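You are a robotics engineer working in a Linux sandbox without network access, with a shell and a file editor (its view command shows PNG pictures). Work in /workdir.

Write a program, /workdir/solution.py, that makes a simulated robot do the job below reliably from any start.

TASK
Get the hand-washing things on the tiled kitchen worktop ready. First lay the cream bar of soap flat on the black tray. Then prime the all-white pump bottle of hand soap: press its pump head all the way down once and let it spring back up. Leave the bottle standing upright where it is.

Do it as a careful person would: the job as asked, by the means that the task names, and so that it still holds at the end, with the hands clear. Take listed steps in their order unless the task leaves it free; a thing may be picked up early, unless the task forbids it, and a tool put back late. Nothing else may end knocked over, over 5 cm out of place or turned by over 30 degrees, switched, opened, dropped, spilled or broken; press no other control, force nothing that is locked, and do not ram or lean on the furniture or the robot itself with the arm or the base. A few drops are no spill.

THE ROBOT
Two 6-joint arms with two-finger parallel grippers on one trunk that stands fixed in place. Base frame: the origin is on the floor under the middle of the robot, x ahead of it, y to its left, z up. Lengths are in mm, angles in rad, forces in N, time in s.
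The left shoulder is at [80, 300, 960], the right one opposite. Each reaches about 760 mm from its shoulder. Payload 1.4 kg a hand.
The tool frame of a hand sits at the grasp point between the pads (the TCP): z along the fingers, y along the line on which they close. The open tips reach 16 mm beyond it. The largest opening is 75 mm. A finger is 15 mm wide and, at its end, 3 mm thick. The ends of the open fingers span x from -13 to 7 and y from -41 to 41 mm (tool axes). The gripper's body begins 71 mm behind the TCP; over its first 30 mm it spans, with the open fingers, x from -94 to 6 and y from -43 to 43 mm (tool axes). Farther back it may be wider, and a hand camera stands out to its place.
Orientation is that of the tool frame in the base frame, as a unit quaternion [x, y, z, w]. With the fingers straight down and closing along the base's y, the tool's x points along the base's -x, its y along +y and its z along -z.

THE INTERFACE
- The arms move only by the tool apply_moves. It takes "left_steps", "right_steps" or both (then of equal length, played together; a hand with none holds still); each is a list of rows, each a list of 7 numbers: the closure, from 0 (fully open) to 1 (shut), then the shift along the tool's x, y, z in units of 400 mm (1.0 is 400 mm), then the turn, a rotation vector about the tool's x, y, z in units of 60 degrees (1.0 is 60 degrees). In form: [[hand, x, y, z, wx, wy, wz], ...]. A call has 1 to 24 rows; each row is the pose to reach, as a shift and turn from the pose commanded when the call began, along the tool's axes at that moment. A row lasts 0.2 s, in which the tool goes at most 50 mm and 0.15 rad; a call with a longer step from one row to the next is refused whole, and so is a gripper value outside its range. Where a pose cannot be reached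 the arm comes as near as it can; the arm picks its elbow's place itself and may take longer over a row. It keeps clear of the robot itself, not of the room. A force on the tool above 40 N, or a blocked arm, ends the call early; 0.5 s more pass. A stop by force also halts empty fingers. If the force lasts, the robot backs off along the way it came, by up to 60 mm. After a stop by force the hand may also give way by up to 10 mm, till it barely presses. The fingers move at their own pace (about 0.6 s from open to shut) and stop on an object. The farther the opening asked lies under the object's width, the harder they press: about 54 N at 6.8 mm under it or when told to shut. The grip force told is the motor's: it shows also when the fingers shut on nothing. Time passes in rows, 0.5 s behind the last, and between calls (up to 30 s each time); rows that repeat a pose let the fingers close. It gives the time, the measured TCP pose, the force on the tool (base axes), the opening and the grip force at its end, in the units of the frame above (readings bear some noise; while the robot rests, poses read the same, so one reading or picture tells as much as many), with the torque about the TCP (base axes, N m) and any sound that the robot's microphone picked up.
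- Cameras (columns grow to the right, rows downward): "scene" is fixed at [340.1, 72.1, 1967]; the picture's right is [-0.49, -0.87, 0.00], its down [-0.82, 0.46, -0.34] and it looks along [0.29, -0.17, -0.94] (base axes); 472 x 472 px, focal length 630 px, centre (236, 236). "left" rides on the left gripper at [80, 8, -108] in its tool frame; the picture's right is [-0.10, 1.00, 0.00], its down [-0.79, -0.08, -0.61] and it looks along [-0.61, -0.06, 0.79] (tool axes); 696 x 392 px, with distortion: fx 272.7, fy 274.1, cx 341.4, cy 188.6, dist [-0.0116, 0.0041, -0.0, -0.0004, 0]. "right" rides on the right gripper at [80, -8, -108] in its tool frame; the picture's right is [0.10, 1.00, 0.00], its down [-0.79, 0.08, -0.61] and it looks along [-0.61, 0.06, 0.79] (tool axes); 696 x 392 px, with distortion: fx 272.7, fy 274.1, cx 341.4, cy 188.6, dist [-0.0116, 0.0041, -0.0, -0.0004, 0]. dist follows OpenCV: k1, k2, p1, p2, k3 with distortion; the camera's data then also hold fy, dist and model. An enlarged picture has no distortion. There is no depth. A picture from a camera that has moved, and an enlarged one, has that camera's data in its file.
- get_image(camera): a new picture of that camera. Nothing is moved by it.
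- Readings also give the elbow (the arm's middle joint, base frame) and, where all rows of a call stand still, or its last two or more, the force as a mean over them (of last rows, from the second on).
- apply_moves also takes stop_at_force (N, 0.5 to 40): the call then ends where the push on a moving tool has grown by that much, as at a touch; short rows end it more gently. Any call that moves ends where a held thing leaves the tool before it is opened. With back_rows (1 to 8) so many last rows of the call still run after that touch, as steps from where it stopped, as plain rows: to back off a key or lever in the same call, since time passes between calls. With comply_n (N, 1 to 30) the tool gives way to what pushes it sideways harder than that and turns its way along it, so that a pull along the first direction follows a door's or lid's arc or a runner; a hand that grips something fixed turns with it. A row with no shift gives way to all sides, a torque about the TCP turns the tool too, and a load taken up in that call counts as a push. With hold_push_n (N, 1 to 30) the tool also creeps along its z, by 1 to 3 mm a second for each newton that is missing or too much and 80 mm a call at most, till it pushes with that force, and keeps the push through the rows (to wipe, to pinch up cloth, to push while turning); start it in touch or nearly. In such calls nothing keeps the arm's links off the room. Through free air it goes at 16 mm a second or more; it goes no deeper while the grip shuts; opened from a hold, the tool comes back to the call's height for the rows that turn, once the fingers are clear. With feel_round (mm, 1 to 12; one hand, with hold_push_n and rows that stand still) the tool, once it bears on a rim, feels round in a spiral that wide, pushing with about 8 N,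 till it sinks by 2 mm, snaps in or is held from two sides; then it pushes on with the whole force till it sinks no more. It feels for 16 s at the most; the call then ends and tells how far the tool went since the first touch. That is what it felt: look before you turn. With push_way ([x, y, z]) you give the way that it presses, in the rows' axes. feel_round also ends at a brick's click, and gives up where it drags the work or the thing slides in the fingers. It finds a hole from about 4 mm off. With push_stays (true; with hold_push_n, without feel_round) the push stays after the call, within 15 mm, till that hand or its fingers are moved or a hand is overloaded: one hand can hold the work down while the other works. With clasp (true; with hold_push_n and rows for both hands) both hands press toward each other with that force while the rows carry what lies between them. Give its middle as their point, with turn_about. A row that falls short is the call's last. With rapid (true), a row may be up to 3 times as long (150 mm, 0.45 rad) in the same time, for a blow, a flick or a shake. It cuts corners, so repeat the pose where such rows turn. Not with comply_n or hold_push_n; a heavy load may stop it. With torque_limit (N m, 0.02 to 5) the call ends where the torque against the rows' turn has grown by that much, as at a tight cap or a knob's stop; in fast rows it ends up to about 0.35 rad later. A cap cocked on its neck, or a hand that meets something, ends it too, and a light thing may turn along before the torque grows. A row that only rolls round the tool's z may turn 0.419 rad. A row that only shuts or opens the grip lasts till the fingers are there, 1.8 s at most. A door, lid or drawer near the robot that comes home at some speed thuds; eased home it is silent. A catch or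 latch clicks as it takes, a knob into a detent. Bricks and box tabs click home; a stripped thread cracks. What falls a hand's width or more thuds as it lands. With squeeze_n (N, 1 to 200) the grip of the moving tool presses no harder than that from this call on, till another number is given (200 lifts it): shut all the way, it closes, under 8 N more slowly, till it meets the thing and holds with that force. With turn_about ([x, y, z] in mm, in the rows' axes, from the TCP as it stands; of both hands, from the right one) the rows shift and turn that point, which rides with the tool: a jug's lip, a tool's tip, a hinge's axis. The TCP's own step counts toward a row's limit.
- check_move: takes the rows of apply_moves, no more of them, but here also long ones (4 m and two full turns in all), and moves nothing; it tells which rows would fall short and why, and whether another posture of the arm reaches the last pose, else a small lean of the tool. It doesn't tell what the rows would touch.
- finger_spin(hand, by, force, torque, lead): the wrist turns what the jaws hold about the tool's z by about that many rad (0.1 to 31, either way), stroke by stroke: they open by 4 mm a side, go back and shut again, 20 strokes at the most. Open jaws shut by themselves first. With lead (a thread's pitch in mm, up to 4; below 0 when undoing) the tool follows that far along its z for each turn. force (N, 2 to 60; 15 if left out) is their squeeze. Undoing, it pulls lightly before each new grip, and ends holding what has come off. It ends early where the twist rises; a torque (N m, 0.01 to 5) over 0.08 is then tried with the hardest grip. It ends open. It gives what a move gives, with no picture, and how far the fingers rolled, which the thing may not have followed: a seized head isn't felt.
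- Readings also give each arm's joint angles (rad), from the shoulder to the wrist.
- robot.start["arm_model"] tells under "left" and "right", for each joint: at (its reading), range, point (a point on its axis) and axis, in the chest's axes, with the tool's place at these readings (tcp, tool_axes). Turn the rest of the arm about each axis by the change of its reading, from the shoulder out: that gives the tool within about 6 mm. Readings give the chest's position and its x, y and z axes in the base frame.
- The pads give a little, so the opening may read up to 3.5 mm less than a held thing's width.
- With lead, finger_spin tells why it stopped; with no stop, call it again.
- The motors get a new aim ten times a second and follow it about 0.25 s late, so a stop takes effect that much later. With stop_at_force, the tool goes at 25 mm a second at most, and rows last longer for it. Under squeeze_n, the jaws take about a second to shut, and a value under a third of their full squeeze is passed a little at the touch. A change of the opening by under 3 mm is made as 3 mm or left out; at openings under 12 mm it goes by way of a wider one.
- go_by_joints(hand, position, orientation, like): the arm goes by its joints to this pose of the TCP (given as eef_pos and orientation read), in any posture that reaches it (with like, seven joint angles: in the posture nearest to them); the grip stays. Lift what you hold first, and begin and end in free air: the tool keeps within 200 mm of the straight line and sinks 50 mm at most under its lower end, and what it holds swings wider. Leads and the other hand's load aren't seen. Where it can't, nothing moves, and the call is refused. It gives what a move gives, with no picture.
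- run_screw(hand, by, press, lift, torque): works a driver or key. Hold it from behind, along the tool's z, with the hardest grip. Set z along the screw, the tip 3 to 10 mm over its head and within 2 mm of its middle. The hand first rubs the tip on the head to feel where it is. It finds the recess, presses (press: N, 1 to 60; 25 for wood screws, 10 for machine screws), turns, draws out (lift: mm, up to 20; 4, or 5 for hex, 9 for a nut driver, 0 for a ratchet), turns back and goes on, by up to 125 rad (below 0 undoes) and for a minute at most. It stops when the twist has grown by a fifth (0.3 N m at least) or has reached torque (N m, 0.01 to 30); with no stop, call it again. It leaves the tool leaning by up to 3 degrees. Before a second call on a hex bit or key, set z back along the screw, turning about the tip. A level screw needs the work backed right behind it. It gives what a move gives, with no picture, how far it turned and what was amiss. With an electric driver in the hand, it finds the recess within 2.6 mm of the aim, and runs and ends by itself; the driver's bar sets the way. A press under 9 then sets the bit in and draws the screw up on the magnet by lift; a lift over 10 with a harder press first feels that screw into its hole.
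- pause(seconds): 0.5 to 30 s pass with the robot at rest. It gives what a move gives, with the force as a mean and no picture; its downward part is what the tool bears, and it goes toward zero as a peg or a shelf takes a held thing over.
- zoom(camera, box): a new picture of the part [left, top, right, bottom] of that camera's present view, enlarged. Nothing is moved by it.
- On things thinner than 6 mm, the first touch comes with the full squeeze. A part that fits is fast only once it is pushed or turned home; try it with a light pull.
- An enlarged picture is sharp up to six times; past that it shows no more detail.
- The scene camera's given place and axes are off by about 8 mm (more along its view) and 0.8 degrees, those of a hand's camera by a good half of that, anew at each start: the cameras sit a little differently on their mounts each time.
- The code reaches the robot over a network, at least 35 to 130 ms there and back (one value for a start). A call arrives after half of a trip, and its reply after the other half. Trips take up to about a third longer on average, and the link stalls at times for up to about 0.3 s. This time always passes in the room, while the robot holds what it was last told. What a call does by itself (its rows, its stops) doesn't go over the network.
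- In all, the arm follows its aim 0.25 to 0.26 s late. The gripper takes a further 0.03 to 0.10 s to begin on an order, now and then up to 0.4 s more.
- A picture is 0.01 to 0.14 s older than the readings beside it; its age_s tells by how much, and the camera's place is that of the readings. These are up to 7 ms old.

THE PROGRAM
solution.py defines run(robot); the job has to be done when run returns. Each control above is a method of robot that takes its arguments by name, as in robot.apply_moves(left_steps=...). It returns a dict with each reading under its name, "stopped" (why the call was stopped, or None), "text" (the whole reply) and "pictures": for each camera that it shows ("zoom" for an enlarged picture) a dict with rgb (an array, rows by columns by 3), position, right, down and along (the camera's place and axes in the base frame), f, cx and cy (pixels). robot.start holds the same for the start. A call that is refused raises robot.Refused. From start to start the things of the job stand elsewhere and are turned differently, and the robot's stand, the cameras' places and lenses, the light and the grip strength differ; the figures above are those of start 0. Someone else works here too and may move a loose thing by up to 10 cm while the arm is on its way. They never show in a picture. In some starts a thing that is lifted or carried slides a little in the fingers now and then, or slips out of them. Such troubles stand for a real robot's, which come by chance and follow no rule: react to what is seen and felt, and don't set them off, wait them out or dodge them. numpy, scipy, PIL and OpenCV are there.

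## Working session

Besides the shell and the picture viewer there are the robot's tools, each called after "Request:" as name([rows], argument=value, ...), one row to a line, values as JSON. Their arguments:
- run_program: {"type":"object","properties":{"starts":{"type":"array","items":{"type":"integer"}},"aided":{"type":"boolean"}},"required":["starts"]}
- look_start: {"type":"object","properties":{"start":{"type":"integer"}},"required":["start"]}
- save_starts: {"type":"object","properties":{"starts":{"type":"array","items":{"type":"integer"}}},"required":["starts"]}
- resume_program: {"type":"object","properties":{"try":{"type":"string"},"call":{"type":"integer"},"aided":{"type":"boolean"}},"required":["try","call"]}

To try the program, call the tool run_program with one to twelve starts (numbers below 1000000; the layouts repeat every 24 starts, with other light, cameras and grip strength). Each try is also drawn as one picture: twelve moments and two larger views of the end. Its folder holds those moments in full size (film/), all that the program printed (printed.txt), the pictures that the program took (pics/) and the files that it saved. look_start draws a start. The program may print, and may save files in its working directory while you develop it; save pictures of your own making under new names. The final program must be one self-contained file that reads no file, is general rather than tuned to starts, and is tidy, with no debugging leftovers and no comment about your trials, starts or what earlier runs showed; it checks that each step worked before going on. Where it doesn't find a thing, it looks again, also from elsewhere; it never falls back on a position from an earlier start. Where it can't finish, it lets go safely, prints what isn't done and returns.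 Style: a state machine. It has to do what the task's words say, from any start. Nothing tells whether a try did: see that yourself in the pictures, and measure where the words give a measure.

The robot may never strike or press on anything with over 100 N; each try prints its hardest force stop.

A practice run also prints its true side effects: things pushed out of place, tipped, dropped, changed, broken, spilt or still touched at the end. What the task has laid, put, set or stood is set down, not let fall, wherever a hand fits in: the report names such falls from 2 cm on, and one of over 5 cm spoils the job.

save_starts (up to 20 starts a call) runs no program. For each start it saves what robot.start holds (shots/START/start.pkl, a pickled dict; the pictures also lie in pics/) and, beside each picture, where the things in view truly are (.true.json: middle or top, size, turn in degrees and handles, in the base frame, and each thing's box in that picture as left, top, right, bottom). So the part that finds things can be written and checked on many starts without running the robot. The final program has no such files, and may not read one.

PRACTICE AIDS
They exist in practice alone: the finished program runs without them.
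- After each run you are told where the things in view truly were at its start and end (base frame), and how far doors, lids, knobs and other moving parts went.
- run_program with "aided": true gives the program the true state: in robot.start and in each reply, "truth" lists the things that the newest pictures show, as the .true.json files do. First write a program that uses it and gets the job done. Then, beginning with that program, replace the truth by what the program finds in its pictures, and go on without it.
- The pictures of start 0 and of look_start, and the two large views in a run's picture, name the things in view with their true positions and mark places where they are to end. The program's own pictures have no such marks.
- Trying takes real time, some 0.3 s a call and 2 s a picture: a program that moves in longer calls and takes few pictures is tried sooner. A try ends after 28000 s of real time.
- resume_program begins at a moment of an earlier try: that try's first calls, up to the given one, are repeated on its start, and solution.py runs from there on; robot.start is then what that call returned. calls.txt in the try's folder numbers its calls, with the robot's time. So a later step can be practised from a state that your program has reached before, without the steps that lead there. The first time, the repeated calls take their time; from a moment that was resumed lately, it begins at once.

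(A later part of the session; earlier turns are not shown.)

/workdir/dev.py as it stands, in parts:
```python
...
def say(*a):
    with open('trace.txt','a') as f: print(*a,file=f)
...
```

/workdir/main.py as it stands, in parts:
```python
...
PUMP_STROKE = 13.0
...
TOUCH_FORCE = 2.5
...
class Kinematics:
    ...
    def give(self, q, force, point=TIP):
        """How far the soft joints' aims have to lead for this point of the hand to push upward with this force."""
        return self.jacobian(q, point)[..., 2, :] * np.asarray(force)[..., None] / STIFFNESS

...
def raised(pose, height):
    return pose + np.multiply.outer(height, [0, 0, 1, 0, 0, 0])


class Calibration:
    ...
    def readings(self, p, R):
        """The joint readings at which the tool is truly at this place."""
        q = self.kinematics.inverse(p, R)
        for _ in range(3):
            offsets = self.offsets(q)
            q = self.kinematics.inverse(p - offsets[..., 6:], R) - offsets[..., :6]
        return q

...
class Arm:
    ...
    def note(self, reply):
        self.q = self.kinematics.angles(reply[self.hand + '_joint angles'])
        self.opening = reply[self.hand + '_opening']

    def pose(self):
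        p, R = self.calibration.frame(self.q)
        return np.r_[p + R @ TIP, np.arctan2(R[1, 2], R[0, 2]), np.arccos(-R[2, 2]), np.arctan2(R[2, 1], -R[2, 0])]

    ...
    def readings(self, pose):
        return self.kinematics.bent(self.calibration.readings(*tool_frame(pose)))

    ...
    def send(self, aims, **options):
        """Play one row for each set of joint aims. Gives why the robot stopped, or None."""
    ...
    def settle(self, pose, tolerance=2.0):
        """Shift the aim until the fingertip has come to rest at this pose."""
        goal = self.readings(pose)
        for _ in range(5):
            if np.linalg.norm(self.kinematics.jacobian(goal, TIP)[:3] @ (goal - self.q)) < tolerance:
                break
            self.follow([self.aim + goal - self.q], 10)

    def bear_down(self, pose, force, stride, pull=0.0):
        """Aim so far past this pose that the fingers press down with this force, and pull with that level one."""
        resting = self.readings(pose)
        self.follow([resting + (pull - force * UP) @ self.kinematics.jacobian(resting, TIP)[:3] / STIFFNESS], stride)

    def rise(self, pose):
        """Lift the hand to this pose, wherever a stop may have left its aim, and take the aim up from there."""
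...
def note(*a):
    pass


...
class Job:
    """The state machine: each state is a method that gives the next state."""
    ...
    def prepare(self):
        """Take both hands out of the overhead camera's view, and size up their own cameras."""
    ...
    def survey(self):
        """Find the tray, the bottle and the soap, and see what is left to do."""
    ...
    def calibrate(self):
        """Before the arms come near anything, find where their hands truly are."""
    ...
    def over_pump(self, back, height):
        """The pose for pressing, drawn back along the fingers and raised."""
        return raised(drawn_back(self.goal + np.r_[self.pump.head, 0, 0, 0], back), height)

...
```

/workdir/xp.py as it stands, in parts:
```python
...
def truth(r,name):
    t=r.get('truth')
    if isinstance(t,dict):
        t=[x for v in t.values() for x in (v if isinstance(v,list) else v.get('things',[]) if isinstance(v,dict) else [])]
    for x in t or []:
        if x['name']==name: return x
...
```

Request:
run_program(starts=[4800,4801,4802,4803,4804,4805,4806,4807,4808,4809,4810,4811], aided=false)

```text
start 4800: the program ran to its end; ended at 181 s after 144 calls; force stops 0; side effects: none; picture: runs/066_start4800/film.png
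truly, at the start (base frame, mm): bar of soap middle [654.0, 75.0, 892.0], turned -56.0 degrees; tea tray top [729.0, -204.0, 885.0], turned 86.0 degrees; hand soap pump middle [732.0, -162.0, 1050.0], slid to -0.0 (shut 0.0, open 13.0); left burner knob middle [507.0, -430.0, 780.0], turned to -0.0 degrees (shut 0.0, open 150.0); rear burner knob middle [507.0, -430.0, 700.0], turned to -0.0 degrees (shut 0.0, open 150.0); lacquer tray middle [729.0, -204.0, 889.0], turned 86.0 degrees; hand soap bottle middle [732.0, -154.0, 957.0], turned -3.0 degrees; chopstick drawer middle [702.0, -61.0, 767.0], slid to 0.0 (shut 0.0, open 400.0); right sink cupboard door middle [523.0, 448.0, 505.0], turned to 0.0 degrees (shut 0.0, open 100.0); fish grill drawer middle [602.0, -655.0, 704.0], slid to 0.0 (shut 0.0, open 320.0)
truly, at the end (base frame, mm): bar of soap middle [688.0, -302.0, 897.0], turned 2.0 degrees; tea tray top [729.0, -204.0, 885.0], turned 86.0 degrees; hand soap pump middle [732.0, -162.0, 1050.0], slid to -0.0 (shut 0.0, open 13.0); left burner knob middle [507.0, -430.0, 780.0], turned to -0.0 degrees (shut 0.0, open 150.0); lacquer tray middle [729.0, -204.0, 889.0], turned 86.0 degrees; hand soap bottle middle [733.0, -154.0, 957.0], turned -3.0 degrees
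truly, parts that move: hand soap pump slides from 0 (shut) to 13 (open) mm: -0 at the start, -0 to 1.2 on the way, -0 at the end; left burner knob turns from 0 (shut) to 150 (open) degrees: -0 at the start, -0 to -0 on the way, -0 at the end; rear burner knob turns from 0 (shut) to 150 (open) degrees: -0 at the start, -0 to -0 on the way, -0 at the end; chopstick drawer slides from 0 (shut) to 400 (open) mm: 0 at the start, 0 to 0 on the way, 0 at the end; right sink cupboard door turns from 0 (shut) to 100 (open) degrees: 0 at the start, 0 to 0 on the way, 0 at the end; fish grill drawer slides from 0 (shut) to 320 (open) mm: 0 at the start, 0 to 0 on the way, 0 at the end

start 4801: the program ran to its end; ended at 130 s after 112 calls; force stops 0; side effects: none; picture: runs/066_start4801/film.png
truly, at the start (base frame, mm): bar of soap middle [548.0, 132.0, 893.0], turned -11.0 degrees; tea tray top [726.0, -115.0, 885.0], turned -106.0 degrees; hand soap pump middle [715.0, -155.0, 1050.0], slid to -0.0 (shut 0.0, open 13.0); left burner knob middle [507.0, -430.0, 780.0], turned to -0.0 degrees (shut 0.0, open 150.0); rear burner knob middle [507.0, -430.0, 700.0], turned to 0.0 degrees (shut 0.0, open 150.0); hand soap bottle middle [712.0, -163.0, 957.0], turned 164.0 degrees; lacquer tray middle [726.0, -115.0, 889.0], turned -106.0 degrees; chopstick drawer middle [702.0, -61.0, 767.0], slid to 0.0 (shut 0.0, open 400.0); right sink cupboard door middle [523.0, 448.0, 505.0], turned to 0.0 degrees (shut 0.0, open 100.0); fish grill drawer middle [602.0, -655.0, 704.0], slid to 0.0 (shut 0.0, open 320.0)
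truly, at the end (base frame, mm): bar of soap middle [727.0, -44.0, 897.0], turned 6.0 degrees; tea tray top [726.0, -115.0, 885.0], turned -106.0 degrees; hand soap pump middle [715.0, -155.0, 1050.0], slid to -0.0 (shut 0.0, open 13.0); left burner knob middle [507.0, -430.0, 780.0], turned to -0.0 degrees (shut 0.0, open 150.0); rear burner knob middle [507.0, -430.0, 700.0], turned to 0.0 degrees (shut 0.0, open 150.0); hand soap bottle middle [712.0, -163.0, 957.0], turned 164.0 degrees; lacquer tray middle [726.0, -115.0, 889.0], turned -106.0 degrees
truly, parts that move: hand soap pump slides from 0 (shut) to 13 (open) mm: -0 at the start, -0 to 2.2 on the way, -0 at the end; left burner knob turns from 0 (shut) to 150 (open) degrees: -0 at the start, -0 to -0 on the way, -0 at the end; rear burner knob turns from 0 (shut) to 150 (open) degrees: 0 at the start, 0 to 0 on the way, 0 at the end; chopstick drawer slides from 0 (shut) to 400 (open) mm: 0 at the start, 0 to 0 on the way, 0 at the end; right sink cupboard door turns from 0 (shut) to 100 (open) degrees: 0 at the start, 0 to 0 on the way, 0 at the end; fish grill drawer slides from 0 (shut) to 320 (open) mm: 0 at the start, 0 to 0 on the way, 0 at the end

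start 4802: the program ran to its end; ended at 176 s after 142 calls; force stops 0; side effects: none; picture: runs/066_start4802/film.png
truly, at the start (base frame, mm): bar of soap middle [627.0, 86.0, 892.0], turned -134.0 degrees; tea tray top [636.0, -260.0, 886.0], turned -77.0 degrees; hand soap pump middle [646.0, -301.0, 1051.0], slid to -0.0 (shut 0.0, open 13.0); left burner knob middle [507.0, -430.0, 780.0], turned to -0.0 degrees (shut 0.0, open 150.0); lacquer tray middle [636.0, -260.0, 890.0], turned -77.0 degrees; rear burner knob middle [507.0, -430.0, 700.0], turned to -0.0 degrees (shut 0.0, open 150.0); hand soap bottle middle [647.0, -309.0, 957.0], turned -167.0 degrees; chopstick drawer middle [702.0, -61.0, 767.0], slid to 0.0 (shut 0.0, open 400.0); right sink cupboard door middle [523.0, 448.0, 505.0], turned to 0.0 degrees (shut 0.0, open 100.0); fish grill drawer middle [602.0, -655.0, 704.0], slid to 0.0 (shut 0.0, open 320.0)
truly, at the end (base frame, mm): bar of soap middle [652.0, -156.0, 897.0], turned -165.0 degrees; tea tray top [636.0, -260.0, 886.0], turned -77.0 degrees; hand soap pump middle [646.0, -301.0, 1051.0], slid to -0.0 (shut 0.0, open 13.0); left burner knob middle [507.0, -430.0, 780.0], turned to -0.0 degrees (shut 0.0, open 150.0); hand soap bottle middle [648.0, -309.0, 957.0], turned -167.0 degrees; lacquer tray middle [636.0, -260.0, 890.0], turned -77.0 degrees
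truly, parts that move: hand soap pump slides from 0 (shut) to 13 (open) mm: -0 at the start, -0 to 2.1 on the way, -0 at the end; left burner knob turns from 0 (shut) to 150 (open) degrees: -0 at the start, -0 to -0 on the way, -0 at the end; rear burner knob turns from 0 (shut) to 150 (open) degrees: -0 at the start, -0 to -0 on the way, -0 at the end; chopstick drawer slides from 0 (shut) to 400 (open) mm: 0 at the start, 0 to 0 on the way, 0 at the end; right sink cupboard door turns from 0 (shut) to 100 (open) degrees: 0 at the start, 0 to 0 on the way, 0 at the end; fish grill drawer slides from 0 (shut) to 320 (open) mm: 0 at the start, 0 to 0 on the way, 0 at the end; right burner knob turns from 0 (shut) to 150 (open) degrees: -0 at the start, -0 to -0 on the way, -0 at the end
drag: the left arm stopped in row 7 (left hand): the arm was blocked (hand on something outside); the commanded pose is now the measured one

start 4803: the program ran to its end; ended at 191 s after 154 calls; force stops 0; side effects: none; picture: runs/066_start4803/film.png
truly, at the start (base frame, mm): bar of soap middle [633.0, 73.0, 892.0], turned 159.0 degrees; tea tray top [655.0, -214.0, 885.0], turned -99.0 degrees; hand soap pump middle [648.0, -255.0, 1050.0], slid to -0.0 (shut 0.0, open 13.0); left burner knob middle [507.0, -430.0, 780.0], turned to 0.0 degrees (shut 0.0, open 150.0); rear burner knob middle [507.0, -430.0, 700.0], turned to -0.0 degrees (shut 0.0, open 150.0); hand soap bottle middle [647.0, -263.0, 957.0], turned 171.0 degrees; lacquer tray middle [655.0, -214.0, 889.0], turned -99.0 degrees; chopstick drawer middle [702.0, -61.0, 767.0], slid to 0.0 (shut 0.0, open 400.0); right sink cupboard door middle [523.0, 448.0, 505.0], turned to 0.0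 degrees (shut 0.0, open 100.0)
truly, at the end (base frame, mm): bar of soap middle [646.0, -115.0, 897.0], turned 177.0 degrees; tea tray top [655.0, -214.0, 885.0], turned -99.0 degrees; hand soap pump middle [649.0, -256.0, 1050.0], slid to -0.0 (shut 0.0, open 13.0); left burner knob middle [507.0, -430.0, 780.0], turned to 0.0 degrees (shut 0.0, open 150.0); hand soap bottle middle [647.0, -264.0, 957.0], turned 171.0 degrees; rear burner knob middle [507.0, -430.0, 700.0], turned to -0.0 degrees (shut 0.0, open 150.0); lacquer tray middle [655.0, -214.0, 889.0], turned -99.0 degrees
truly, parts that move: hand soap pump slides from 0 (shut) to 13 (open) mm: -0 at the start, -0 to 2.1 on the way, -0 at the end; left burner knob turns from 0 (shut) to 150 (open) degrees: 0 at the start, 0 to 0 on the way, 0 at the end; rear burner knob turns from 0 (shut) to 150 (open) degrees: -0 at the start, -0 to -0 on the way, -0 at the end; chopstick drawer slides from 0 (shut) to 400 (open) mm: 0 at the start, 0 to 0 on the way, 0 at the end; right sink cupboard door turns from 0 (shut) to 100 (open) degrees: 0 at the start, 0 to 0 on the way, 0 at the end; fish grill drawer slides from 0 (shut) to 320 (open) mm: 0 at the start, 0 to 0 on the way, 0 at the end
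pick: the soap has been moved

start 4804: the program ran to its end; ended at 164 s after 135 calls; force stops 0; side effects: none; picture: runs/066_start4804/film.png
truly, at the start (base frame, mm): bar of soap middle [648.0, 49.0, 892.0], turned 23.0 degrees; tea tray top [637.0, -198.0, 886.0], turned -61.0 degrees; hand soap pump middle [658.0, -234.0, 1051.0], slid to -0.0 (shut 0.0, open 13.0); left burner knob middle [507.0, -430.0, 780.0], turned to -0.0 degrees (shut 0.0, open 150.0); rear burner knob middle [507.0, -430.0, 700.0], turned to 0.0 degrees (shut 0.0, open 150.0); lacquer tray middle [637.0, -198.0, 890.0], turned -61.0 degrees; hand soap bottle middle [662.0, -242.0, 957.0], turned -150.0 degrees; chopstick drawer middle [702.0, -61.0, 767.0], slid to 0.0 (shut 0.0, open 400.0); right sink cupboard door middle [523.0, 448.0, 505.0], turned to 0.0 degrees (shut 0.0, open 100.0); fish grill drawer middle [602.0, -655.0, 704.0], slid to 0.0 (shut 0.0, open 320.0)
truly, at the end (base frame, mm): bar of soap middle [562.0, -154.0, 898.0], turned -51.0 degrees; tea tray top [637.0, -198.0, 886.0], turned -60.0 degrees; hand soap pump middle [658.0, -234.0, 1051.0], slid to -0.0 (shut 0.0, open 13.0); left burner knob middle [507.0, -430.0, 780.0], turned to -0.0 degrees (shut 0.0, open 150.0); hand soap bottle middle [662.0, -241.0, 957.0], turned -150.0 degrees; lacquer tray middle [637.0, -198.0, 890.0], turned -60.0 degrees; rear burner knob middle [507.0, -430.0, 700.0], turned to 0.0 degrees (shut 0.0, open 150.0)
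truly, parts that move: hand soap pump slides from 0 (shut) to 13 (open) mm: -0 at the start, -0 to 1.5 on the way, -0 at the end; left burner knob turns from 0 (shut) to 150 (open) degrees: -0 at the start, -0 to -0 on the way, -0 at the end; rear burner knob turns from 0 (shut) to 150 (open) degrees: 0 at the start, 0 to 0 on the way, 0 at the end; chopstick drawer slides from 0 (shut) to 400 (open) mm: 0 at the start, 0 to 0 on the way, 0 at the end; right sink cupboard door turns from 0 (shut) to 100 (open) degrees: 0 at the start, 0 to 0 on the way, 0 at the end; fish grill drawer slides from 0 (shut) to 320 (open) mm: 0 at the start, 0 to 0 on the way, 0 at the end
carry: the left arm stopped in row 12 (left hand): the held thing left the tool; the commanded pose is now the measured one

start 4805: the program ran to its end; ended at 130 s after 109 calls; force stops 0; side effects: none; picture: runs/066_start4805/film.png
truly, at the start (base frame, mm): bar of soap middle [551.0, 111.0, 893.0], turned 147.0 degrees; tea tray top [652.0, -134.0, 886.0], turned 30.0 degrees; hand soap pump middle [689.0, -113.0, 1051.0], slid to -0.0 (shut 0.0, open 13.0); left burner knob middle [507.0, -430.0, 780.0], turned to -0.0 degrees (shut 0.0, open 150.0); rear burner knob middle [507.0, -430.0, 700.0], turned to -0.0 degrees (shut 0.0, open 150.0); lacquer tray middle [652.0, -134.0, 890.0], turned 30.0 degrees; hand soap bottle middle [695.0, -109.0, 957.0], turned -60.0 degrees; chopstick drawer middle [702.0, -61.0, 767.0], slid to 0.0 (shut 0.0, open 400.0); right sink cupboard door middle [523.0, 448.0, 505.0], turned to 0.0 degrees (shut 0.0, open 100.0); fish grill drawer middle [602.0, -655.0, 704.0], slid to 0.0 (shut 0.0, open 320.0)
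truly, at the end (base frame, mm): bar of soap middle [551.0, -156.0, 898.0], turned 127.0 degrees; tea tray top [652.0, -134.0, 886.0], turned 30.0 degrees; hand soap pump middle [689.0, -113.0, 1051.0], slid to -0.0 (shut 0.0, open 13.0); left burner knob middle [507.0, -430.0, 780.0], turned to -0.0 degrees (shut 0.0, open 150.0); rear burner knob middle [507.0, -430.0, 700.0], turned to -0.0 degrees (shut 0.0, open 150.0); lacquer tray middle [652.0, -134.0, 890.0], turned 30.0 degrees; hand soap bottle middle [695.0, -109.0, 957.0], turned -59.0 degrees
truly, parts that move: hand soap pump slides from 0 (shut) to 13 (open) mm: -0 at the start, -0 to 1.1 on the way, -0 at the end; left burner knob turns from 0 (shut) to 150 (open) degrees: -0 at the start, -0 to -0 on the way, -0 at the end; rear burner knob turns from 0 (shut) to 150 (open) degrees: -0 at the start, -0 to -0 on the way, -0 at the end; chopstick drawer slides from 0 (shut) to 400 (open) mm: 0 at the start, 0 to 0 on the way, 0 at the end; right sink cupboard door turns from 0 (shut) to 100 (open) degrees: 0 at the start, 0 to 0 on the way, 0 at the end; fish grill drawer slides from 0 (shut) to 320 (open) mm: 0 at the start, 0 to 0 on the way, 0 at the end

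start 4806: the program ran to its end; ended at 250 s after 203 calls; force stops 0; side effects: none; picture: runs/066_start4806/film.png
truly, at the start (base frame, mm): bar of soap middle [663.0, 4.0, 892.0], turned -63.0 degrees; hand soap pump middle [589.0, -179.0, 1051.0], slid to -0.0 (shut 0.0, open 13.0); left burner knob middle [507.0, -430.0, 780.0], turned to -0.0 degrees (shut 0.0, open 150.0); hand soap bottle middle [580.0, -178.0, 958.0], turned 85.0 degrees; rear burner knob middle [507.0, -430.0, 700.0], turned to -0.0 degrees (shut 0.0, open 150.0); lacquer tray middle [630.0, -183.0, 890.0], turned 175.0 degrees; chopstick drawer middle [702.0, -61.0, 767.0], slid to 0.0 (shut 0.0, open 400.0); right sink cupboard door middle [523.0, 448.0, 505.0], turned to 0.0 degrees (shut 0.0, open 100.0); fish grill drawer middle [602.0, -655.0, 704.0], slid to 0.0 (shut 0.0, open 320.0)
truly, at the end (base frame, mm): bar of soap middle [705.0, -221.0, 897.0], turned 46.0 degrees; hand soap pump middle [589.0, -179.0, 1051.0], slid to -0.0 (shut 0.0, open 13.0); left burner knob middle [507.0, -430.0, 780.0], turned to -0.0 degrees (shut 0.0, open 150.0); hand soap bottle middle [580.0, -178.0, 958.0], turned 85.0 degrees; lacquer tray middle [630.0, -183.0, 890.0], turned 175.0 degrees; rear burner knob middle [507.0, -430.0, 700.0], turned to -0.0 degrees (shut 0.0, open 150.0)
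truly, parts that move: hand soap pump slides from 0 (shut) to 13 (open) mm: -0 at the start, -0 to 1.6 on the way, -0 at the end; left burner knob turns from 0 (shut) to 150 (open) degrees: -0 at the start, -0 to -0 on the way, -0 at the end; rear burner knob turns from 0 (shut) to 150 (open) degrees: -0 at the start, -0 to -0 on the way, -0 at the end; chopstick drawer slides from 0 (shut) to 400 (open) mm: 0 at the start, 0 to 0 on the way, 0 at the end; right sink cupboard door turns from 0 (shut) to 100 (open) degrees: 0 at the start, 0 to 0 on the way, 0 at the end; fish grill drawer slides from 0 (shut) to 320 (open) mm: 0 at the start, 0 to 0 on the way, 0 at the end

start 4807: the program ran to its end; ended at 232 s after 199 calls; force stops 0; side effects: none; picture: runs/066_start4807/film.png
truly, at the start (base frame, mm): bar of soap middle [662.0, 118.0, 892.0], turned -5.0 degrees; tea tray top [701.0, -107.0, 885.0], turned -91.0 degrees; hand soap pump middle [700.0, -149.0, 1050.0], slid to -0.0 (shut 0.0, open 13.0); left burner knob middle [507.0, -430.0, 780.0], turned to 0.0 degrees (shut 0.0, open 150.0); rear burner knob middle [507.0, -430.0, 700.0], turned to 0.0 degrees (shut 0.0, open 150.0); hand soap bottle middle [700.0, -157.0, 957.0], turned 179.0 degrees; lacquer tray middle [701.0, -107.0, 889.0], turned -91.0 degrees; chopstick drawer middle [702.0, -61.0, 767.0], slid to 0.0 (shut 0.0, open 400.0); right sink cupboard door middle [523.0, 448.0, 505.0], turned to 0.0 degrees (shut 0.0, open 100.0); fish grill drawer middle [602.0, -655.0, 704.0], slid to 0.0 (shut 0.0, open 320.0)
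truly, at the end (base frame, mm): bar of soap middle [671.0, -48.0, 897.0], turned 14.0 degrees; tea tray top [701.0, -107.0, 885.0], turned -91.0 degrees; hand soap pump middle [700.0, -149.0, 1050.0], slid to -0.0 (shut 0.0, open 13.0); left burner knob middle [507.0, -430.0, 780.0], turned to 0.0 degrees (shut 0.0, open 150.0); rear burner knob middle [507.0, -430.0, 700.0], turned to 0.0 degrees (shut 0.0, open 150.0); hand soap bottle middle [700.0, -157.0, 957.0], turned 179.0 degrees; lacquer tray middle [701.0, -107.0, 889.0], turned -91.0 degrees
truly, parts that move: hand soap pump slides from 0 (shut) to 13 (open) mm: -0 at the start, -0 to 1.8 on the way, -0 at the end; left burner knob turns from 0 (shut) to 150 (open) degrees: 0 at the start, 0 to 0 on the way, 0 at the end; rear burner knob turns from 0 (shut) to 150 (open) degrees: 0 at the start, 0 to 0 on the way, 0 at the end; chopstick drawer slides from 0 (shut) to 400 (open) mm: 0 at the start, 0 to 0 on the way, 0 at the end; right sink cupboard door turns from 0 (shut) to 100 (open) degrees: 0 at the start, 0 to 0 on the way, 0 at the end; fish grill drawer slides from 0 (shut) to 320 (open) mm: 0 at the start, 0 to 0 on the way, 0 at the end
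pick: the soap has been moved
carry: the right arm stopped in row 5 (right hand): the held thing left the tool; the commanded pose is now the measured one

start 4808: the program ran to its end; ended at 305 s after 246 calls; force stops 0; side effects: none; picture: runs/066_start4808/film.png
truly, at the start (base frame, mm): bar of soap middle [769.0, 171.0, 892.0], turned -94.0 degrees; tea tray top [623.0, -199.0, 886.0], turned -55.0 degrees; hand soap pump middle [648.0, -233.0, 1051.0], slid to -0.0 (shut 0.0, open 13.0); left burner knob middle [507.0, -430.0, 780.0], turned to -0.0 degrees (shut 0.0, open 150.0); lacquer tray middle [623.0, -199.0, 890.0], turned -55.0 degrees; rear burner knob middle [507.0, -430.0, 700.0], turned to -0.0 degrees (shut 0.0, open 150.0); hand soap bottle middle [652.0, -240.0, 957.0], turned -145.0 degrees; chopstick drawer middle [702.0, -61.0, 767.0], slid to 0.0 (shut 0.0, open 400.0); right sink cupboard door middle [523.0, 448.0, 505.0], turned to 0.0 degrees (shut 0.0, open 100.0); fish grill drawer middle [602.0, -655.0, 704.0], slid to 0.0 (shut 0.0, open 320.0)
truly, at the end (base frame, mm): bar of soap middle [536.0, -155.0, 898.0], turned -45.0 degrees; tea tray top [623.0, -199.0, 886.0], turned -55.0 degrees; hand soap pump middle [648.0, -233.0, 1051.0], slid to -0.0 (shut 0.0, open 13.0); left burner knob middle [507.0, -430.0, 780.0], turned to -0.0 degrees (shut 0.0, open 150.0); hand soap bottle middle [652.0, -240.0, 958.0], turned -145.0 degrees; lacquer tray middle [623.0, -199.0, 890.0], turned -55.0 degrees; rear burner knob middle [507.0, -430.0, 700.0], turned to -0.0 degrees (shut 0.0, open 150.0)
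truly, parts that move: hand soap pump slides from 0 (shut) to 13 (open) mm: -0 at the start, -0 to 1.4 on the way, -0 at the end; left burner knob turns from 0 (shut) to 150 (open) degrees: -0 at the start, -0 to -0 on the way, -0 at the end; rear burner knob turns from 0 (shut) to 150 (open) degrees: -0 at the start, -0 to -0 on the way, -0 at the end; chopstick drawer slides from 0 (shut) to 400 (open) mm: 0 at the start, 0 to 0 on the way, 0 at the end; right sink cupboard door turns from 0 (shut) to 100 (open) degrees: 0 at the start, 0 to 0 on the way, 0 at the end; fish grill drawer slides from 0 (shut) to 320 (open) mm: 0 at the start, 0 to 0 on the way, 0 at the end; kitchen tap lever turns from 0 (shut) to 60 (open) degrees: 0 at the start, 0 to 0 on the way, 0 at the end
carry: the left arm stopped in row 11 (left hand): the held thing left the tool; the commanded pose is now the measured one
carry: the left arm stopped in row 7 (left hand): the held thing left the tool; the commanded pose is now the measured one
carry: the left arm stopped in row 11 (left hand): the held thing left the tool; the commanded pose is now the measured one

start 4809: the program ran to its end; ended at 275 s after 220 calls; force stops 0; side effects: none; picture: runs/066_start4809/film.png
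truly, at the start (base frame, mm): bar of soap middle [769.0, -13.0, 892.0], turned -118.0 degrees; hand soap pump middle [645.0, -206.0, 1050.0], slid to -0.0 (shut 0.0, open 13.0); left burner knob middle [507.0, -430.0, 780.0], turned to 0.0 degrees (shut 0.0, open 150.0); rear burner knob middle [507.0, -430.0, 700.0], turned to -0.0 degrees (shut 0.0, open 150.0); lacquer tray middle [644.0, -248.0, 889.0], turned 88.0 degrees; hand soap bottle middle [645.0, -198.0, 957.0], turned -1.0 degrees; chopstick drawer middle [702.0, -61.0, 767.0], slid to 0.0 (shut 0.0, open 400.0); right sink cupboard door middle [523.0, 448.0, 505.0], turned to 0.0 degrees (shut 0.0, open 100.0); fish grill drawer middle [602.0, -655.0, 704.0], slid to 0.0 (shut 0.0, open 320.0)
truly, at the end (base frame, mm): bar of soap middle [622.0, -297.0, 897.0], turned -161.0 degrees; tea tray top [644.0, -248.0, 885.0], turned 89.0 degrees; hand soap pump middle [645.0, -206.0, 1050.0], slid to -0.0 (shut 0.0, open 13.0); left burner knob middle [507.0, -430.0, 780.0], turned to 0.0 degrees (shut 0.0, open 150.0); lacquer tray middle [644.0, -248.0, 889.0], turned 89.0 degrees; hand soap bottle middle [646.0, -198.0, 957.0], turned -1.0 degrees; rear burner knob middle [507.0, -430.0, 700.0], turned to -0.0 degrees (shut 0.0, open 150.0)
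truly, parts that move: hand soap pump slides from 0 (shut) to 13 (open) mm: -0 at the start, -0 to 1 on the way, -0 at the end; left burner knob turns from 0 (shut) to 150 (open) degrees: 0 at the start, 0 to 0 on the way, 0 at the end; rear burner knob turns from 0 (shut) to 150 (open) degrees: -0 at the start, -0 to -0 on the way, -0 at the end; chopstick drawer slides from 0 (shut) to 400 (open) mm: 0 at the start, 0 to 0 on the way, 0 at the end; right sink cupboard door turns from 0 (shut) to 100 (open) degrees: 0 at the start, 0 to 0 on the way, 0 at the end; fish grill drawer slides from 0 (shut) to 320 (open) mm: 0 at the start, 0 to 0 on the way, 0 at the end
drag: the finger has slipped off the soap
carry: the right arm stopped in row 12 (right hand): the held thing left the tool; the commanded pose is now the measured one
carry: the right arm stopped in row 22 (right hand): the held thing left the tool; the commanded pose is now the measured one

start 4810: the program ran to its end; ended at 212 s after 183 calls; force stops 0; side effects: none; picture: runs/066_start4810/film.png
truly, at the start (base frame, mm): bar of soap middle [688.0, 63.0, 892.0], turned 122.0 degrees; tea tray top [672.0, -284.0, 885.0], turned 111.0 degrees; hand soap pump middle [657.0, -245.0, 1050.0], slid to -0.0 (shut 0.0, open 13.0); left burner knob middle [507.0, -430.0, 780.0], turned to -0.0 degrees (shut 0.0, open 150.0); rear burner knob middle [507.0, -430.0, 700.0], turned to -0.0 degrees (shut 0.0, open 150.0); hand soap bottle middle [654.0, -237.0, 957.0], turned 21.0 degrees; lacquer tray middle [672.0, -284.0, 889.0], turned 111.0 degrees; chopstick drawer middle [702.0, -61.0, 767.0], slid to 0.0 (shut 0.0, open 400.0); right sink cupboard door middle [523.0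, 448.0, 505.0], turned to 0.0 degrees (shut 0.0, open 100.0); fish grill drawer middle [602.0, -655.0, 704.0], slid to 0.0 (shut 0.0, open 320.0)
truly, at the end (base frame, mm): bar of soap middle [668.0, -350.0, 897.0], turned -154.0 degrees; tea tray top [672.0, -284.0, 885.0], turned 111.0 degrees; hand soap pump middle [657.0, -245.0, 1050.0], slid to -0.0 (shut 0.0, open 13.0); left burner knob middle [507.0, -430.0, 780.0], turned to -0.0 degrees (shut 0.0, open 150.0); hand soap bottle middle [654.0, -237.0, 957.0], turned 21.0 degrees; lacquer tray middle [672.0, -284.0, 889.0], turned 111.0 degrees; rear burner knob middle [507.0, -430.0, 700.0], turned to -0.0 degrees (shut 0.0, open 150.0)
truly, parts that move: hand soap pump slides from 0 (shut) to 13 (open) mm: -0 at the start, -0 to 2.7 on the way, -0 at the end; left burner knob turns from 0 (shut) to 150 (open) degrees: -0 at the start, -0 to -0 on the way, -0 at the end; rear burner knob turns from 0 (shut) to 150 (open) degrees: -0 at the start, -0 to -0 on the way, -0 at the end; chopstick drawer slides from 0 (shut) to 400 (open) mm: 0 at the start, 0 to 0 on the way, 0 at the end; right sink cupboard door turns from 0 (shut) to 100 (open) degrees: 0 at the start, 0 to 0 on the way, 0 at the end; fish grill drawer slides from 0 (shut) to 320 (open) mm: 0 at the start, 0 to 0 on the way, 0 at the end
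carry: the right arm stopped in row 5 (right hand): the held thing left the tool; the commanded pose is now the measured one

start 4811: the program ran to its end; ended at 209 s after 168 calls; force stops 0; side effects: none; picture: runs/066_start4811/film.png
truly, at the start (base frame, mm): bar of soap middle [679.0, 39.0, 892.0], turned 127.0 degrees; tea tray top [636.0, -213.0, 886.0], turned -6.0 degrees; hand soap pump middle [678.0, -218.0, 1051.0], slid to -0.0 (shut 0.0, open 13.0); left burner knob middle [507.0, -430.0, 780.0], turned to 0.0 degrees (shut 0.0, open 150.0); rear burner knob middle [507.0, -430.0, 700.0], turned to 0.0 degrees (shut 0.0, open 150.0); lacquer tray middle [636.0, -213.0, 890.0], turned -6.0 degrees; hand soap bottle middle [686.0, -219.0, 957.0], turned -96.0 degrees; chopstick drawer middle [702.0, -61.0, 767.0], slid to 0.0 (shut 0.0, open 400.0); right sink cupboard door middle [523.0, 448.0, 505.0], turned to 0.0 degrees (shut 0.0, open 100.0); fish grill drawer middle [602.0, -655.0, 704.0], slid to 0.0 (shut 0.0, open 320.0)
truly, at the end (base frame, mm): bar of soap middle [567.0, -158.0, 898.0], turned 165.0 degrees; tea tray top [636.0, -213.0, 886.0], turned -6.0 degrees; hand soap pump middle [678.0, -218.0, 1051.0], slid to -0.0 (shut 0.0, open 13.0); left burner knob middle [507.0, -430.0, 780.0], turned to 0.0 degrees (shut 0.0, open 150.0); lacquer tray middle [636.0, -213.0, 890.0], turned -6.0 degrees; rear burner knob middle [507.0, -430.0, 700.0], turned to 0.0 degrees (shut 0.0, open 150.0); hand soap bottle middle [686.0, -219.0, 957.0], turned -96.0 degrees
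truly, parts that move: hand soap pump slides from 0 (shut) to 13 (open) mm: -0 at the start, -0 to 1.8 on the way, -0 at the end; left burner knob turns from 0 (shut) to 150 (open) degrees: 0 at the start, 0 to 0 on the way, 0 at the end; rear burner knob turns from 0 (shut) to 150 (open) degrees: 0 at the start, 0 to 0 on the way, 0 at the end; chopstick drawer slides from 0 (shut) to 400 (open) mm: 0 at the start, 0 to 0 on the way, 0 at the end; right sink cupboard door turns from 0 (shut) to 100 (open) degrees: 0 at the start, 0 to 0 on the way, 0 at the end; fish grill drawer slides from 0 (shut) to 320 (open) mm: 0 at the start, 0 to 0 on the way, 0 at the end
```

```bash
cd /workdir && for n in 008 009 010 012 019 020 021 022 023 024 025 027 028; do for d in runs/${n}_*; do echo "== $d: $(wc -l < $d/solution.py) lines; opts: $(grep -o 'hold_push_n\|push_stays\|comply_n\|feel_round\|torque_limit\|rapid\|stop_at_force\|go_by_joints\|clasp\|turn_about' $d/solution.py | sort -u | tr '\n' ' ') blocks $(grep -c blocked $d/trace.txt 2>/dev/null)"; break; done; done; grep -v "^move\|^go\|^\[" runs/010_start0/trace.txt | cut -c1-170 | tail -24
```

```text
== runs/008_start0: 20 lines; opts: hold_push_n  blocks 10
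== runs/009_start0: 16 lines; opts:  blocks 0
== runs/010_start0: 25 lines; opts: stop_at_force  blocks 4
== runs/012_start0: 30 lines; opts:  blocks 6
== runs/019_start0: 15 lines; opts:  blocks 0
== runs/020_start0: 19 lines; opts:  blocks 0
== runs/021_start0: 30 lines; opts:  blocks 0
== runs/022_start0: 9 lines; opts:  blocks 0
== runs/023_start0: 9 lines; opts:  blocks 0
== runs/024_start0: 9 lines; opts:  blocks 0
== runs/025_start0: 16 lines; opts:  blocks 0
== runs/027_start2: 24 lines; opts:  blocks 0
== runs/028_start2: 24 lines; opts:  blocks 3
T1 stopped in row 18 (right hand): the arm was blocked (hand on something outside); the commanded pose is now the measured one 12.3 [748.8, -151.1, 1041.8] tilt 86.5 F [-
   pump 1.0 {'name': 'hand soap bottle', 'centre': [732.0, -154.0, 957.0], 'size': [50.0, 50.0, 144.0], 'yaw': -4.0, 'tilt': 0, 'foot_top_z': [885.0, 1029.0]}
T2 stopped in row 8 (right hand): the force on the tool changed by as much as was asked; the commanded pose now lies on the row's line, as far along as the tool got 22.4 
   pump 0.6 {'name': 'hand soap bottle', 'centre': [732.0, -154.0, 957.0], 'size': [50.0, 50.0, 144.0], 'yaw': -4.0, 'tilt': 0, 'foot_top_z': [885.0, 1029.0]}
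T4 stopped in row 20 (right hand): the arm was blocked (hand on something outside); the commanded pose is now the measured one 30.7 [746.6, -152.1, 1043.3] tilt 85.4 F [-
   pump -0.0 {'name': 'hand soap bottle', 'centre': [732.0, -154.0, 957.0], 'size': [50.0, 50.0, 144.0], 'yaw': -4.0, 'tilt': 0, 'foot_top_z': [885.0, 1029.0]}
   pump 9.2 {'name': 'hand soap bottle', 'centre': [732.0, -154.0, 957.0], 'size': [50.0, 50.0, 144.0], 'yaw': -4.0, 'tilt': 0, 'foot_top_z': [885.0, 1029.0]}
pause None 35.7 [741.5, -152.9, 1022.8] tilt 80.4 F [-3.4, -1.4, 13.7] [-3.89, -0.82, 13.2] op 0.0 []
   pump 9.4 {'name': 'hand soap bottle', 'centre': [733.0, -153.0, 957.0], 'size': [50.0, 50.0, 144.0], 'yaw': -4.0, 'tilt': 0, 'foot_top_z': [885.0, 1029.0]}
```

```bash
cd /workdir && cat runs/010_start0/solution.py | cut -c1-220; echo; tail -12 runs/010_start0/trace.txt | cut -c1-230; echo ======; cat runs/012_start0/solution.py | cut -c1-200 | tail -22; grep -v "^move\|^go\|^\[" runs/012_start0/trace.txt | cut -c1-200 | tail -24
```

```text
import sys
sys.path.insert(0,'/workdir')
from xp import *
def run(robot):
    x=X(robot); h='right'
    pump=np.array([727.8,-136.7,1057])+[20,-15,-24]
    x.shift(h,[0,0,100],cl=1)
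    az=azim(h,pump); R=pose(az,82); u=np.array([np.cos(np.radians(az)),np.sin(np.radians(az)),0])
    x.go(h,pump-u*150+[0,0,50],R)
    x.move(h,pump-u*4+[0,0,45],R)
    def seat():
        x.go(h,pump-u*4+[0,0,35],R)
        x.move(h,pump-u*4+[0,0,5],R,step=5,hold=2)
    def rep(r):
        say(extra(r)); x.img(h); say('   pump',truth(x.last,'hand soap pump')['now'],truth(x.last,'hand soap bottle'))
    F=list(np.linspace(0,18,13)[1:])+[18]*6
    seat(); rep(x.up('T1',robot.apply_moves(right_steps=pressrows(x,h,F,drop=np.minimum(13,np.array(F)))),h))
    seat(); rep(x.up('T2',robot.apply_moves(right_steps=pressrows(x,h,F,drop=np.minimum(13,np.array(F))),stop_at_force=12),h))
    F=list(np.linspace(0,18,21)[1:])
    seat(); rep(x.up('T4',robot.apply_moves(right_steps=pressrows(x,h,F,drop=np.minimum(13,np.array(F)))),h))
    seat(); row=pressrows(x,h,[14],drop=[13])[0]; p0,R0=x.pose(h)
    try: rep(x.go(h,p0+R0@np.array(row[1:4])*400,R0@Rot.from_rotvec(np.array(row[4:])*np.pi/3).as_matrix()))
    except robot.Refused as e: say(e)
    rep(x.up('pause',robot.pause(seconds=1),h))
    x.save()

move None 25.3 [743.3, -152.8, 1044.2] tilt 82.0 F [2.4, -0.1, 1.6] [3.29, 0.82, 1.58] op 0.0 []
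T4 stopped in row 20 (right hand): the arm was blocked (hand on something outside); the commanded pose is now the measured one 30.7 [746.6, -152.1, 1043.3] tilt 85.4 F [-3.7, -1.6, 0.7]  op 0.0 []
['stopped in row 20 (right hand): the arm was blocked (hand on something outside); the commanded pose is now the measured one']
   pump -0.0 {'name': 'hand soap bottle', 'centre': [732.0, -154.0, 957.0], 'size': [50.0, 50.0, 144.0], 'yaw': -4.0, 'tilt': 0, 'foot_top_z': [885.0, 1029.0]}
go None 31.6 [744.7, -152.2, 1051.6] tilt 80.3 F [-6.5, -1.5, -3.6]  op 0.0 []
move None 33.2 [744.7, -152.0, 1047.3] tilt 82.8 F [6.2, 1.2, 1.0] [8.36, 1.41, 0.99] op 0.0 []
go None 34.1 [740.3, -152.8, 1023.8] tilt 80.1 F [0.5, 0.2, 12.6]  op 0.0 []
[]
   pump 9.2 {'name': 'hand soap bottle', 'centre': [732.0, -154.0, 957.0], 'size': [50.0, 50.0, 144.0], 'yaw': -4.0, 'tilt': 0, 'foot_top_z': [885.0, 1029.0]}
pause None 35.7 [741.5, -152.9, 1022.8] tilt 80.4 F [-3.4, -1.4, 13.7] [-3.89, -0.82, 13.2] op 0.0 []
[]
   pump 9.4 {'name': 'hand soap bottle', 'centre': [733.0, -153.0, 957.0], 'size': [50.0, 50.0, 144.0], 'yaw': -4.0, 'tilt': 0, 'foot_top_z': [885.0, 1029.0]}
======
    for t,off in((82,[20,-15,-24]),(66,[13,-16,-19])):
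        pump=np.array([727.8,-136.7,1057])+off
        az=azim(h,pump); R=pose(az,t); u=np.array([np.cos(np.radians(az)),np.sin(np.radians(az)),0])
        b=0 if t>70 else 12
        x.go(h,pump-u*150+[0,0,50],R)
        x.move(h,pump-u*b+[0,0,30],R,step=15,hold=2)
        x.move(h,pump-u*b+[0,0,3],R,step=5,hold=2); x.img(h)
        F=[3,6,9,12,15,18]+list(range(19,37))
        rows=pressrows(x,h,F,drop=np.minimum(13,np.array(F)))
        r=x.up('A',robot.apply_moves(right_steps=rows),h); rep(r)
        for f,w in zip(F,rows): say(f,np.linalg.norm(w[1:4])*400,np.linalg.norm(w[4:])*np.pi/3) if f>20 else 0
        x.shift(h,[0,0,40]); x.shift(h,-u*120)
    x.go(h,[400,-300,1000],pose(0,30))
    h='left'; x.shift(h,[0,0,100],cl=1)
    for F in(3.5,8,14):
        x.img('scene'); c=np.array(truth(x.last,'bar of soap')['centre'])+[-9,7,16]
        az=azim(h,c); R=pose(az,47); tip=np.array([4,0,16.]); u=np.array([np.cos(np.radians(az)),np.sin(np.radians(az)),0])
        x.go(h,c+[0,0,50]-R@tip,R); x.move(h,c+[0,0,25]-R@tip,R,hold=2); x.move(h,c+[0,0,7]-R@tip,R,step=5,hold=2); x.img(h)
        it=[(u*0,F*k/5) for k in range(1,6)]+[(-u*k*3.,F) for k in range(1,13)]+[(-u*36,F*k/5) for k in (5,4,3,2,1,0)]
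        x.up('B',robot.apply_moves(left_steps=pathrows(x,h,it)),h); x.img(h); say(F,truth(x.last,'bar of soap'))
        x.shift(h,[0,0,60]); x.go(h,[450,250,1000],pose(0,30))
    x.save()
A stopped in row 24 (right hand): the arm was blocked (hand on something outside); the commanded pose is now the measured one 25.9 [653.1, -171.2, 881.1] tilt 35.3 F [0.6, -0.3, 0.1]  op 0.0 []
   pump -0.0 {'name': 'hand soap bottle', 'centre': [730.0, -154.0, 957.0], 'size': [50.0, 50.0, 144.0], 'yaw': -4.0, 'tilt': 0, 'foot_top_z': [885.0, 1029.0]}
21 263.2748721606561 0.764576000046295
22 273.683692064552 0.8009631823263185
23 283.92762407293867 0.8373503646208017
24 294.00349975582736 0.8737375469288544
25 303.90821946400376 0.9101247292495773
26 313.63875381857287 0.9465119115820619
27 323.19214521517495 0.9828990939253907
28 332.5655093397605 1.0192862762786328
29 341.75603669393416 1.0556734586408487
30 350.76099412872003 1.092060641011086
31 359.5777263862048 1.1284478233883808
32 368.20365764902994 1.1648350057717543
33 376.6362930980744 1.2012221881602174
34 384.87322047899903 1.2376093705527644
35 392.9121116786141 1.2739965529483752
36 400.75072431226965 1.3103837353460162
B None 40.2 [607.5, 97.9, 927.8] tilt 47.7 F [-5.4, 2.5, -1.9]  op 0.0 []
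3.5 {'name': 'bar of soap', 'centre': [644.0, 79.0, 892.0], 'size': [75.0, 48.0, 24.0], 'yaw': -56.0, 'tilt': 0, 'foot_top_z': [880.0, 904.0]}
B None 51.9 [599.7, 99.1, 928.1] tilt 47.9 F [-0.4, 0.1, -1.1]  op 0.0 []
8 {'name': 'bar of soap', 'centre': [628.0, 85.0, 892.0], 'size': [75.0, 48.0, 24.0], 'yaw': -55.0, 'tilt': 0, 'foot_top_z': [880.0, 904.0]}
B None 63.9 [583.1, 104.5, 927.2] tilt 48.4 F [-3.5, 1.1, -0.8]  op 0.0 []
14 {'name': 'bar of soap', 'centre': [628.0, 85.0, 892.0], 'size': [75.0, 48.0, 24.0], 'yaw': -55.0, 'tilt': 0, 'foot_top_z': [880.0, 904.0]}
```

```bash
cd /workdir && tail -18 runs/028_start2/solution.py | cut -c1-230; for d in runs/028_* runs/027_*; do echo == $d; grep -v "look\|settle\|^>\|bottle \|found\|soap \|watch\|grip" $d/trace.txt | cut -c1-200 | tail -22; done; for f in runs/018_*/trace.txt; do echo $f; grep -i "press\|STOP" $f | cut -c1-160 | head -12; done
```

```text
    arm,(pose,head)=J.arm,J.goal; K=arm.kinematics
    def show(tag):
        r=robot.last; dev.say(tag,str(r['stopped'])[:30],r['clock'],'pose',(arm.pose()-pose)*dev.P6,'F',r['right_force'],r.get('right_mean force'))
        arm.picture(); dev.say('     pump',robot.truth['hand soap pump'].get('now'),robot.truth['hand soap bottle'].get('tilt'),robot.truth['hand soap bottle']['centre'])
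    head=head-level(pose[3])*8
    for tilt,beyond,at in ((85,12,0),(85,48,-22),(62,3,14)):
        pose=poses_at(head+beyond*level(pose[3])+(0 if beyond>20 else 3)*UP,pose[3],tilt*DEG)
        arm.move(raised(arm.pose(),30),stride=10); arm.move(raised(pose,25),stride=10); arm.settle(raised(pose,20),3)
        arm.move(raised(pose,6),stride=5)
        resting=arm.readings(pose); arm.follow([resting+K.give(resting,-2.5)],8); t0=robot.last['clock']; show('touch')
        touch=arm.pose(); F=np.r_[4.5,7,9.5,12,14.5,17,19,np.arange(21,38)]; pt=np.array([7,0,at])
        sunk=arm.readings(raised(touch,-np.clip(F-3,0,13))); aims=sunk+K.give(sunk,-F,pt)
        st=arm.send(aims); show(f'ramp {tilt} {beyond} from {t0}')
        if st:
            row=int(st.split('row ')[1].split()[0]); p,R=K.forward(aims[row-1]); p0,R0=K.forward(sunk[row-1])
            dev.say('    row',row,'F',F[row-1],'joint lead',np.round(aims[row-1]-sunk[row-1],2).tolist(),'tcp',np.linalg.norm(p-p0),np.linalg.norm(rotvec(R@R0.T)))
def run(robot):
    dev.run(robot,exp)
== runs/028_start2
    43       [ 0.1 -0.2  0. ] 0.64 0.6
    46       [-0.   0.1 -0. ] 0.64 0.6
    47 pump [ 4.1  2.4 -2. ] 0.6
    51 pump [ 1.9 -1.  -2.3] 0.64
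touch None 74.9 pose [-0.6  0.2 -1.7 -0.  -0.5 -0. ] F [2.8, -0.3, 3.6] None
     pump 0.7 0 [647.0, -309.0, 957.0]
   STOP 62 stopped in row 14 (right hand): the arm was blocked (hand on something outside); the commanded pose is now the
ramp 85 12 from 74.9 stopped in row 14 (right hand) 78.3 pose [-4.4 -0.  -5.6  0.   2.1  0. ] F [-10.6, 0.2, 2.0] None
     pump 1.6 0 [648.0, -309.0, 957.0]
    row 14 F 27.0 joint lead [0.0, 0.19, 0.16, 0.62, -0.0, -0.01] tcp 302.9385290276992 0.9658316006425792
touch None 93.3 pose [ 4.5  0.3 -5.8  0.  -1.7 -0.1] F [1.2, 0.3, 5.0] None
     pump 2.8 1 [648.0, -308.0, 958.0]
   STOP 72 stopped in row 13 (right hand): the arm was blocked (hand on something outside); the commanded pose is now the
ramp 85 48 from 93.3 stopped in row 13 (right hand) 96.4 pose [-0.7 -2.4 -3.1 -0.2  1.3 -0.3] F [-13.2, -0.2, 1.8] None
     pump 1.9 5 [654.0, -307.0, 959.0]
    row 13 F 26.0 joint lead [0.0, 0.19, 0.15, 0.53, -0.0, -0.01] tcp 288.45910226500564 0.8692370431044666
touch None 111.2 pose [ 9.4 -0.1 -4.2  0.  -1.8 -0.1] F [2.4, 0.2, 5.3] None
     pump 2.6 0 [645.0, -309.0, 957.0]
   STOP 81 stopped in row 15 (right hand): the arm was blocked (hand on something outside); the commanded pose is now the
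ramp 62 3 from 111.2 stopped in row 15 (right hand) 114.8 pose [25.7  0.7  0.5  0.3  2.5 -0.8] F [-7.0, -0.1, 1.4] None
     pump 3.8 0 [641.0, -309.0, 957.0]
    row 15 F 28.0 joint lead [0.0, 0.2, 0.15, 0.51, -0.01, -0.0] tcp 248.78982514608214 0.8643200385649425
== runs/027_start2
    24       [ 0.  -0.1 -0.8] 0.64 0.6
    28       [ 0.1 -0.3 89.2] 0.64 0.6
    30       [ 0.  -0.  89.2] 0.64 0.6
    32       [-0.  -0.2 89.2] 0.63 0.6
    34       [-0.  -0.3 -0.9] 0.64 0.6
    41       [ 0.   0.  -0.8] 0.64 0.6
    43       [-0.  -0.1 -0.5] 0.64 0.6
    47       [-0.  -0.  -0.4] 0.65 0.6
    48 pump [ 4.6  1.  -3.5] 0.53
    51 pump [ 0.4 -2.4 -0.7] 0.63
touch None 75.9 pose [-0.2 -0.3 -2.2 -0.1 -0.5  0. ] F [1.8, -0.1, 2.8] None
     pump 0.5 0 [647.0, -309.0, 957.0]
Traceback (most recent call last):
  File "/workdir/dev.py", line 69, in run
    try: (fn or main.run)(spy)
         ~~~~~~~~~~~~~~~~^^^^^
  File "solution.py", line 18, in exp
    sunk=arm.readings(raised(touch,-np.clip(F-3,0,13))); aims=sunk+K.give(sunk,-F,pt); t0=robot.last['clock']
                                                                                          ~~~~~~~~~~^^^^^^^^^
KeyError: 'clock'

runs/018_start0/trace.txt
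> press 166 right  [ 734.1 -134.  1074.7   43.7   88.     0. ]
   STOP 168 stopped in row 12 (right hand): the arm was blocked (hand on something outside); the commanded pose is now the
    168 pressed [ -6.6  -1.4 -42.4   0.4  -1.3   1.2] 26.73
> press 201 right  [ 734.  -132.1 1074.7   43.9   88.     0. ]
   STOP 203 stopped in row 12 (right hand): the arm was blocked (hand on something outside); the commanded pose is now the
    203 pressed [ -4.5  -0.5 -18.5   0.2   1.   -0.6] 26.66
runs/018_start2/trace.txt
> press 236 right  [ 648.3 -323.6 1053.5  -32.1   82.     0. ]
   STOP 238 stopped in row 13 (right hand): the arm was blocked (hand on something outside); the commanded pose is now the
    238 pressed [4.8 2.3 2.2 0.5 4.7 4.5] 27.0
runs/018_start3/trace.txt
   STOP 199 stopped in row 9 (right hand): the held thing left the tool; the commanded pose is now the measured one
  TROUBLE the right arm stopped in row 9 (right hand): the held thing left the tool; the commanded pose is now the measured one
```

```bash
cd /workdir && cp solution.py solution_v1.py && cat > exp_stair.py <<'EOF'
import sys
sys.path.insert(0,'/workdir')
import dev,main
from main import *
def exp(robot):
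    J=Job(robot); J.prepare(); J.survey(); J.calibrate(); J.survey(); J.aim(); J.touch()
    arm=J.arm; k=arm.kinematics; h=arm.hand
    def stair(tag,step,shape,**o):
        touch,contact=arm.pose(),J.pump.contact; g=abs(k.give(arm.q,1.0,contact)[3]); out=[]; st=None
        for G in np.arange(TOUCH_FORCE*g+step,0.40,step):
            F=G/g; sunk=arm.readings(raised(touch,-min(F-TOUCH_FORCE,PUMP_STROKE-1)))
            aim=sunk+k.give(sunk,-F,contact); q0=arm.q
            st=arm.send(arm.aim+np.outer(shape,aim-arm.aim),**o); r=robot.last
            out.append('%.2f:%.1fmm/%.0fN/e%.3f'%(G,robot.truth['hand soap pump']['now'],r[h+'_force'][2],(aim-(q0 if st else arm.q))[3]))
            if st: break
        dev.say('M',tag,' '.join(out[-7:]),(st or 'ok')[11:60])
        if st: arm.note(robot.pause(seconds=1))
        else: arm.bear_down(touch,TOUCH_FORCE,20)
        arm.rise(raised(touch,20)); arm.settle(J.over_pump(0,18),3); J.touch()
    stair('fine',0.012,[1,1])
    stair('one row',0.02,[1])
    stair('coarse',0.04,[0.5,1,1,1])
    arm.rise(raised(arm.pose(),25))
def run(robot):
    dev.run(robot,exp)
EOF
cp exp_stair.py solution.py
```

```text
(no output)
```

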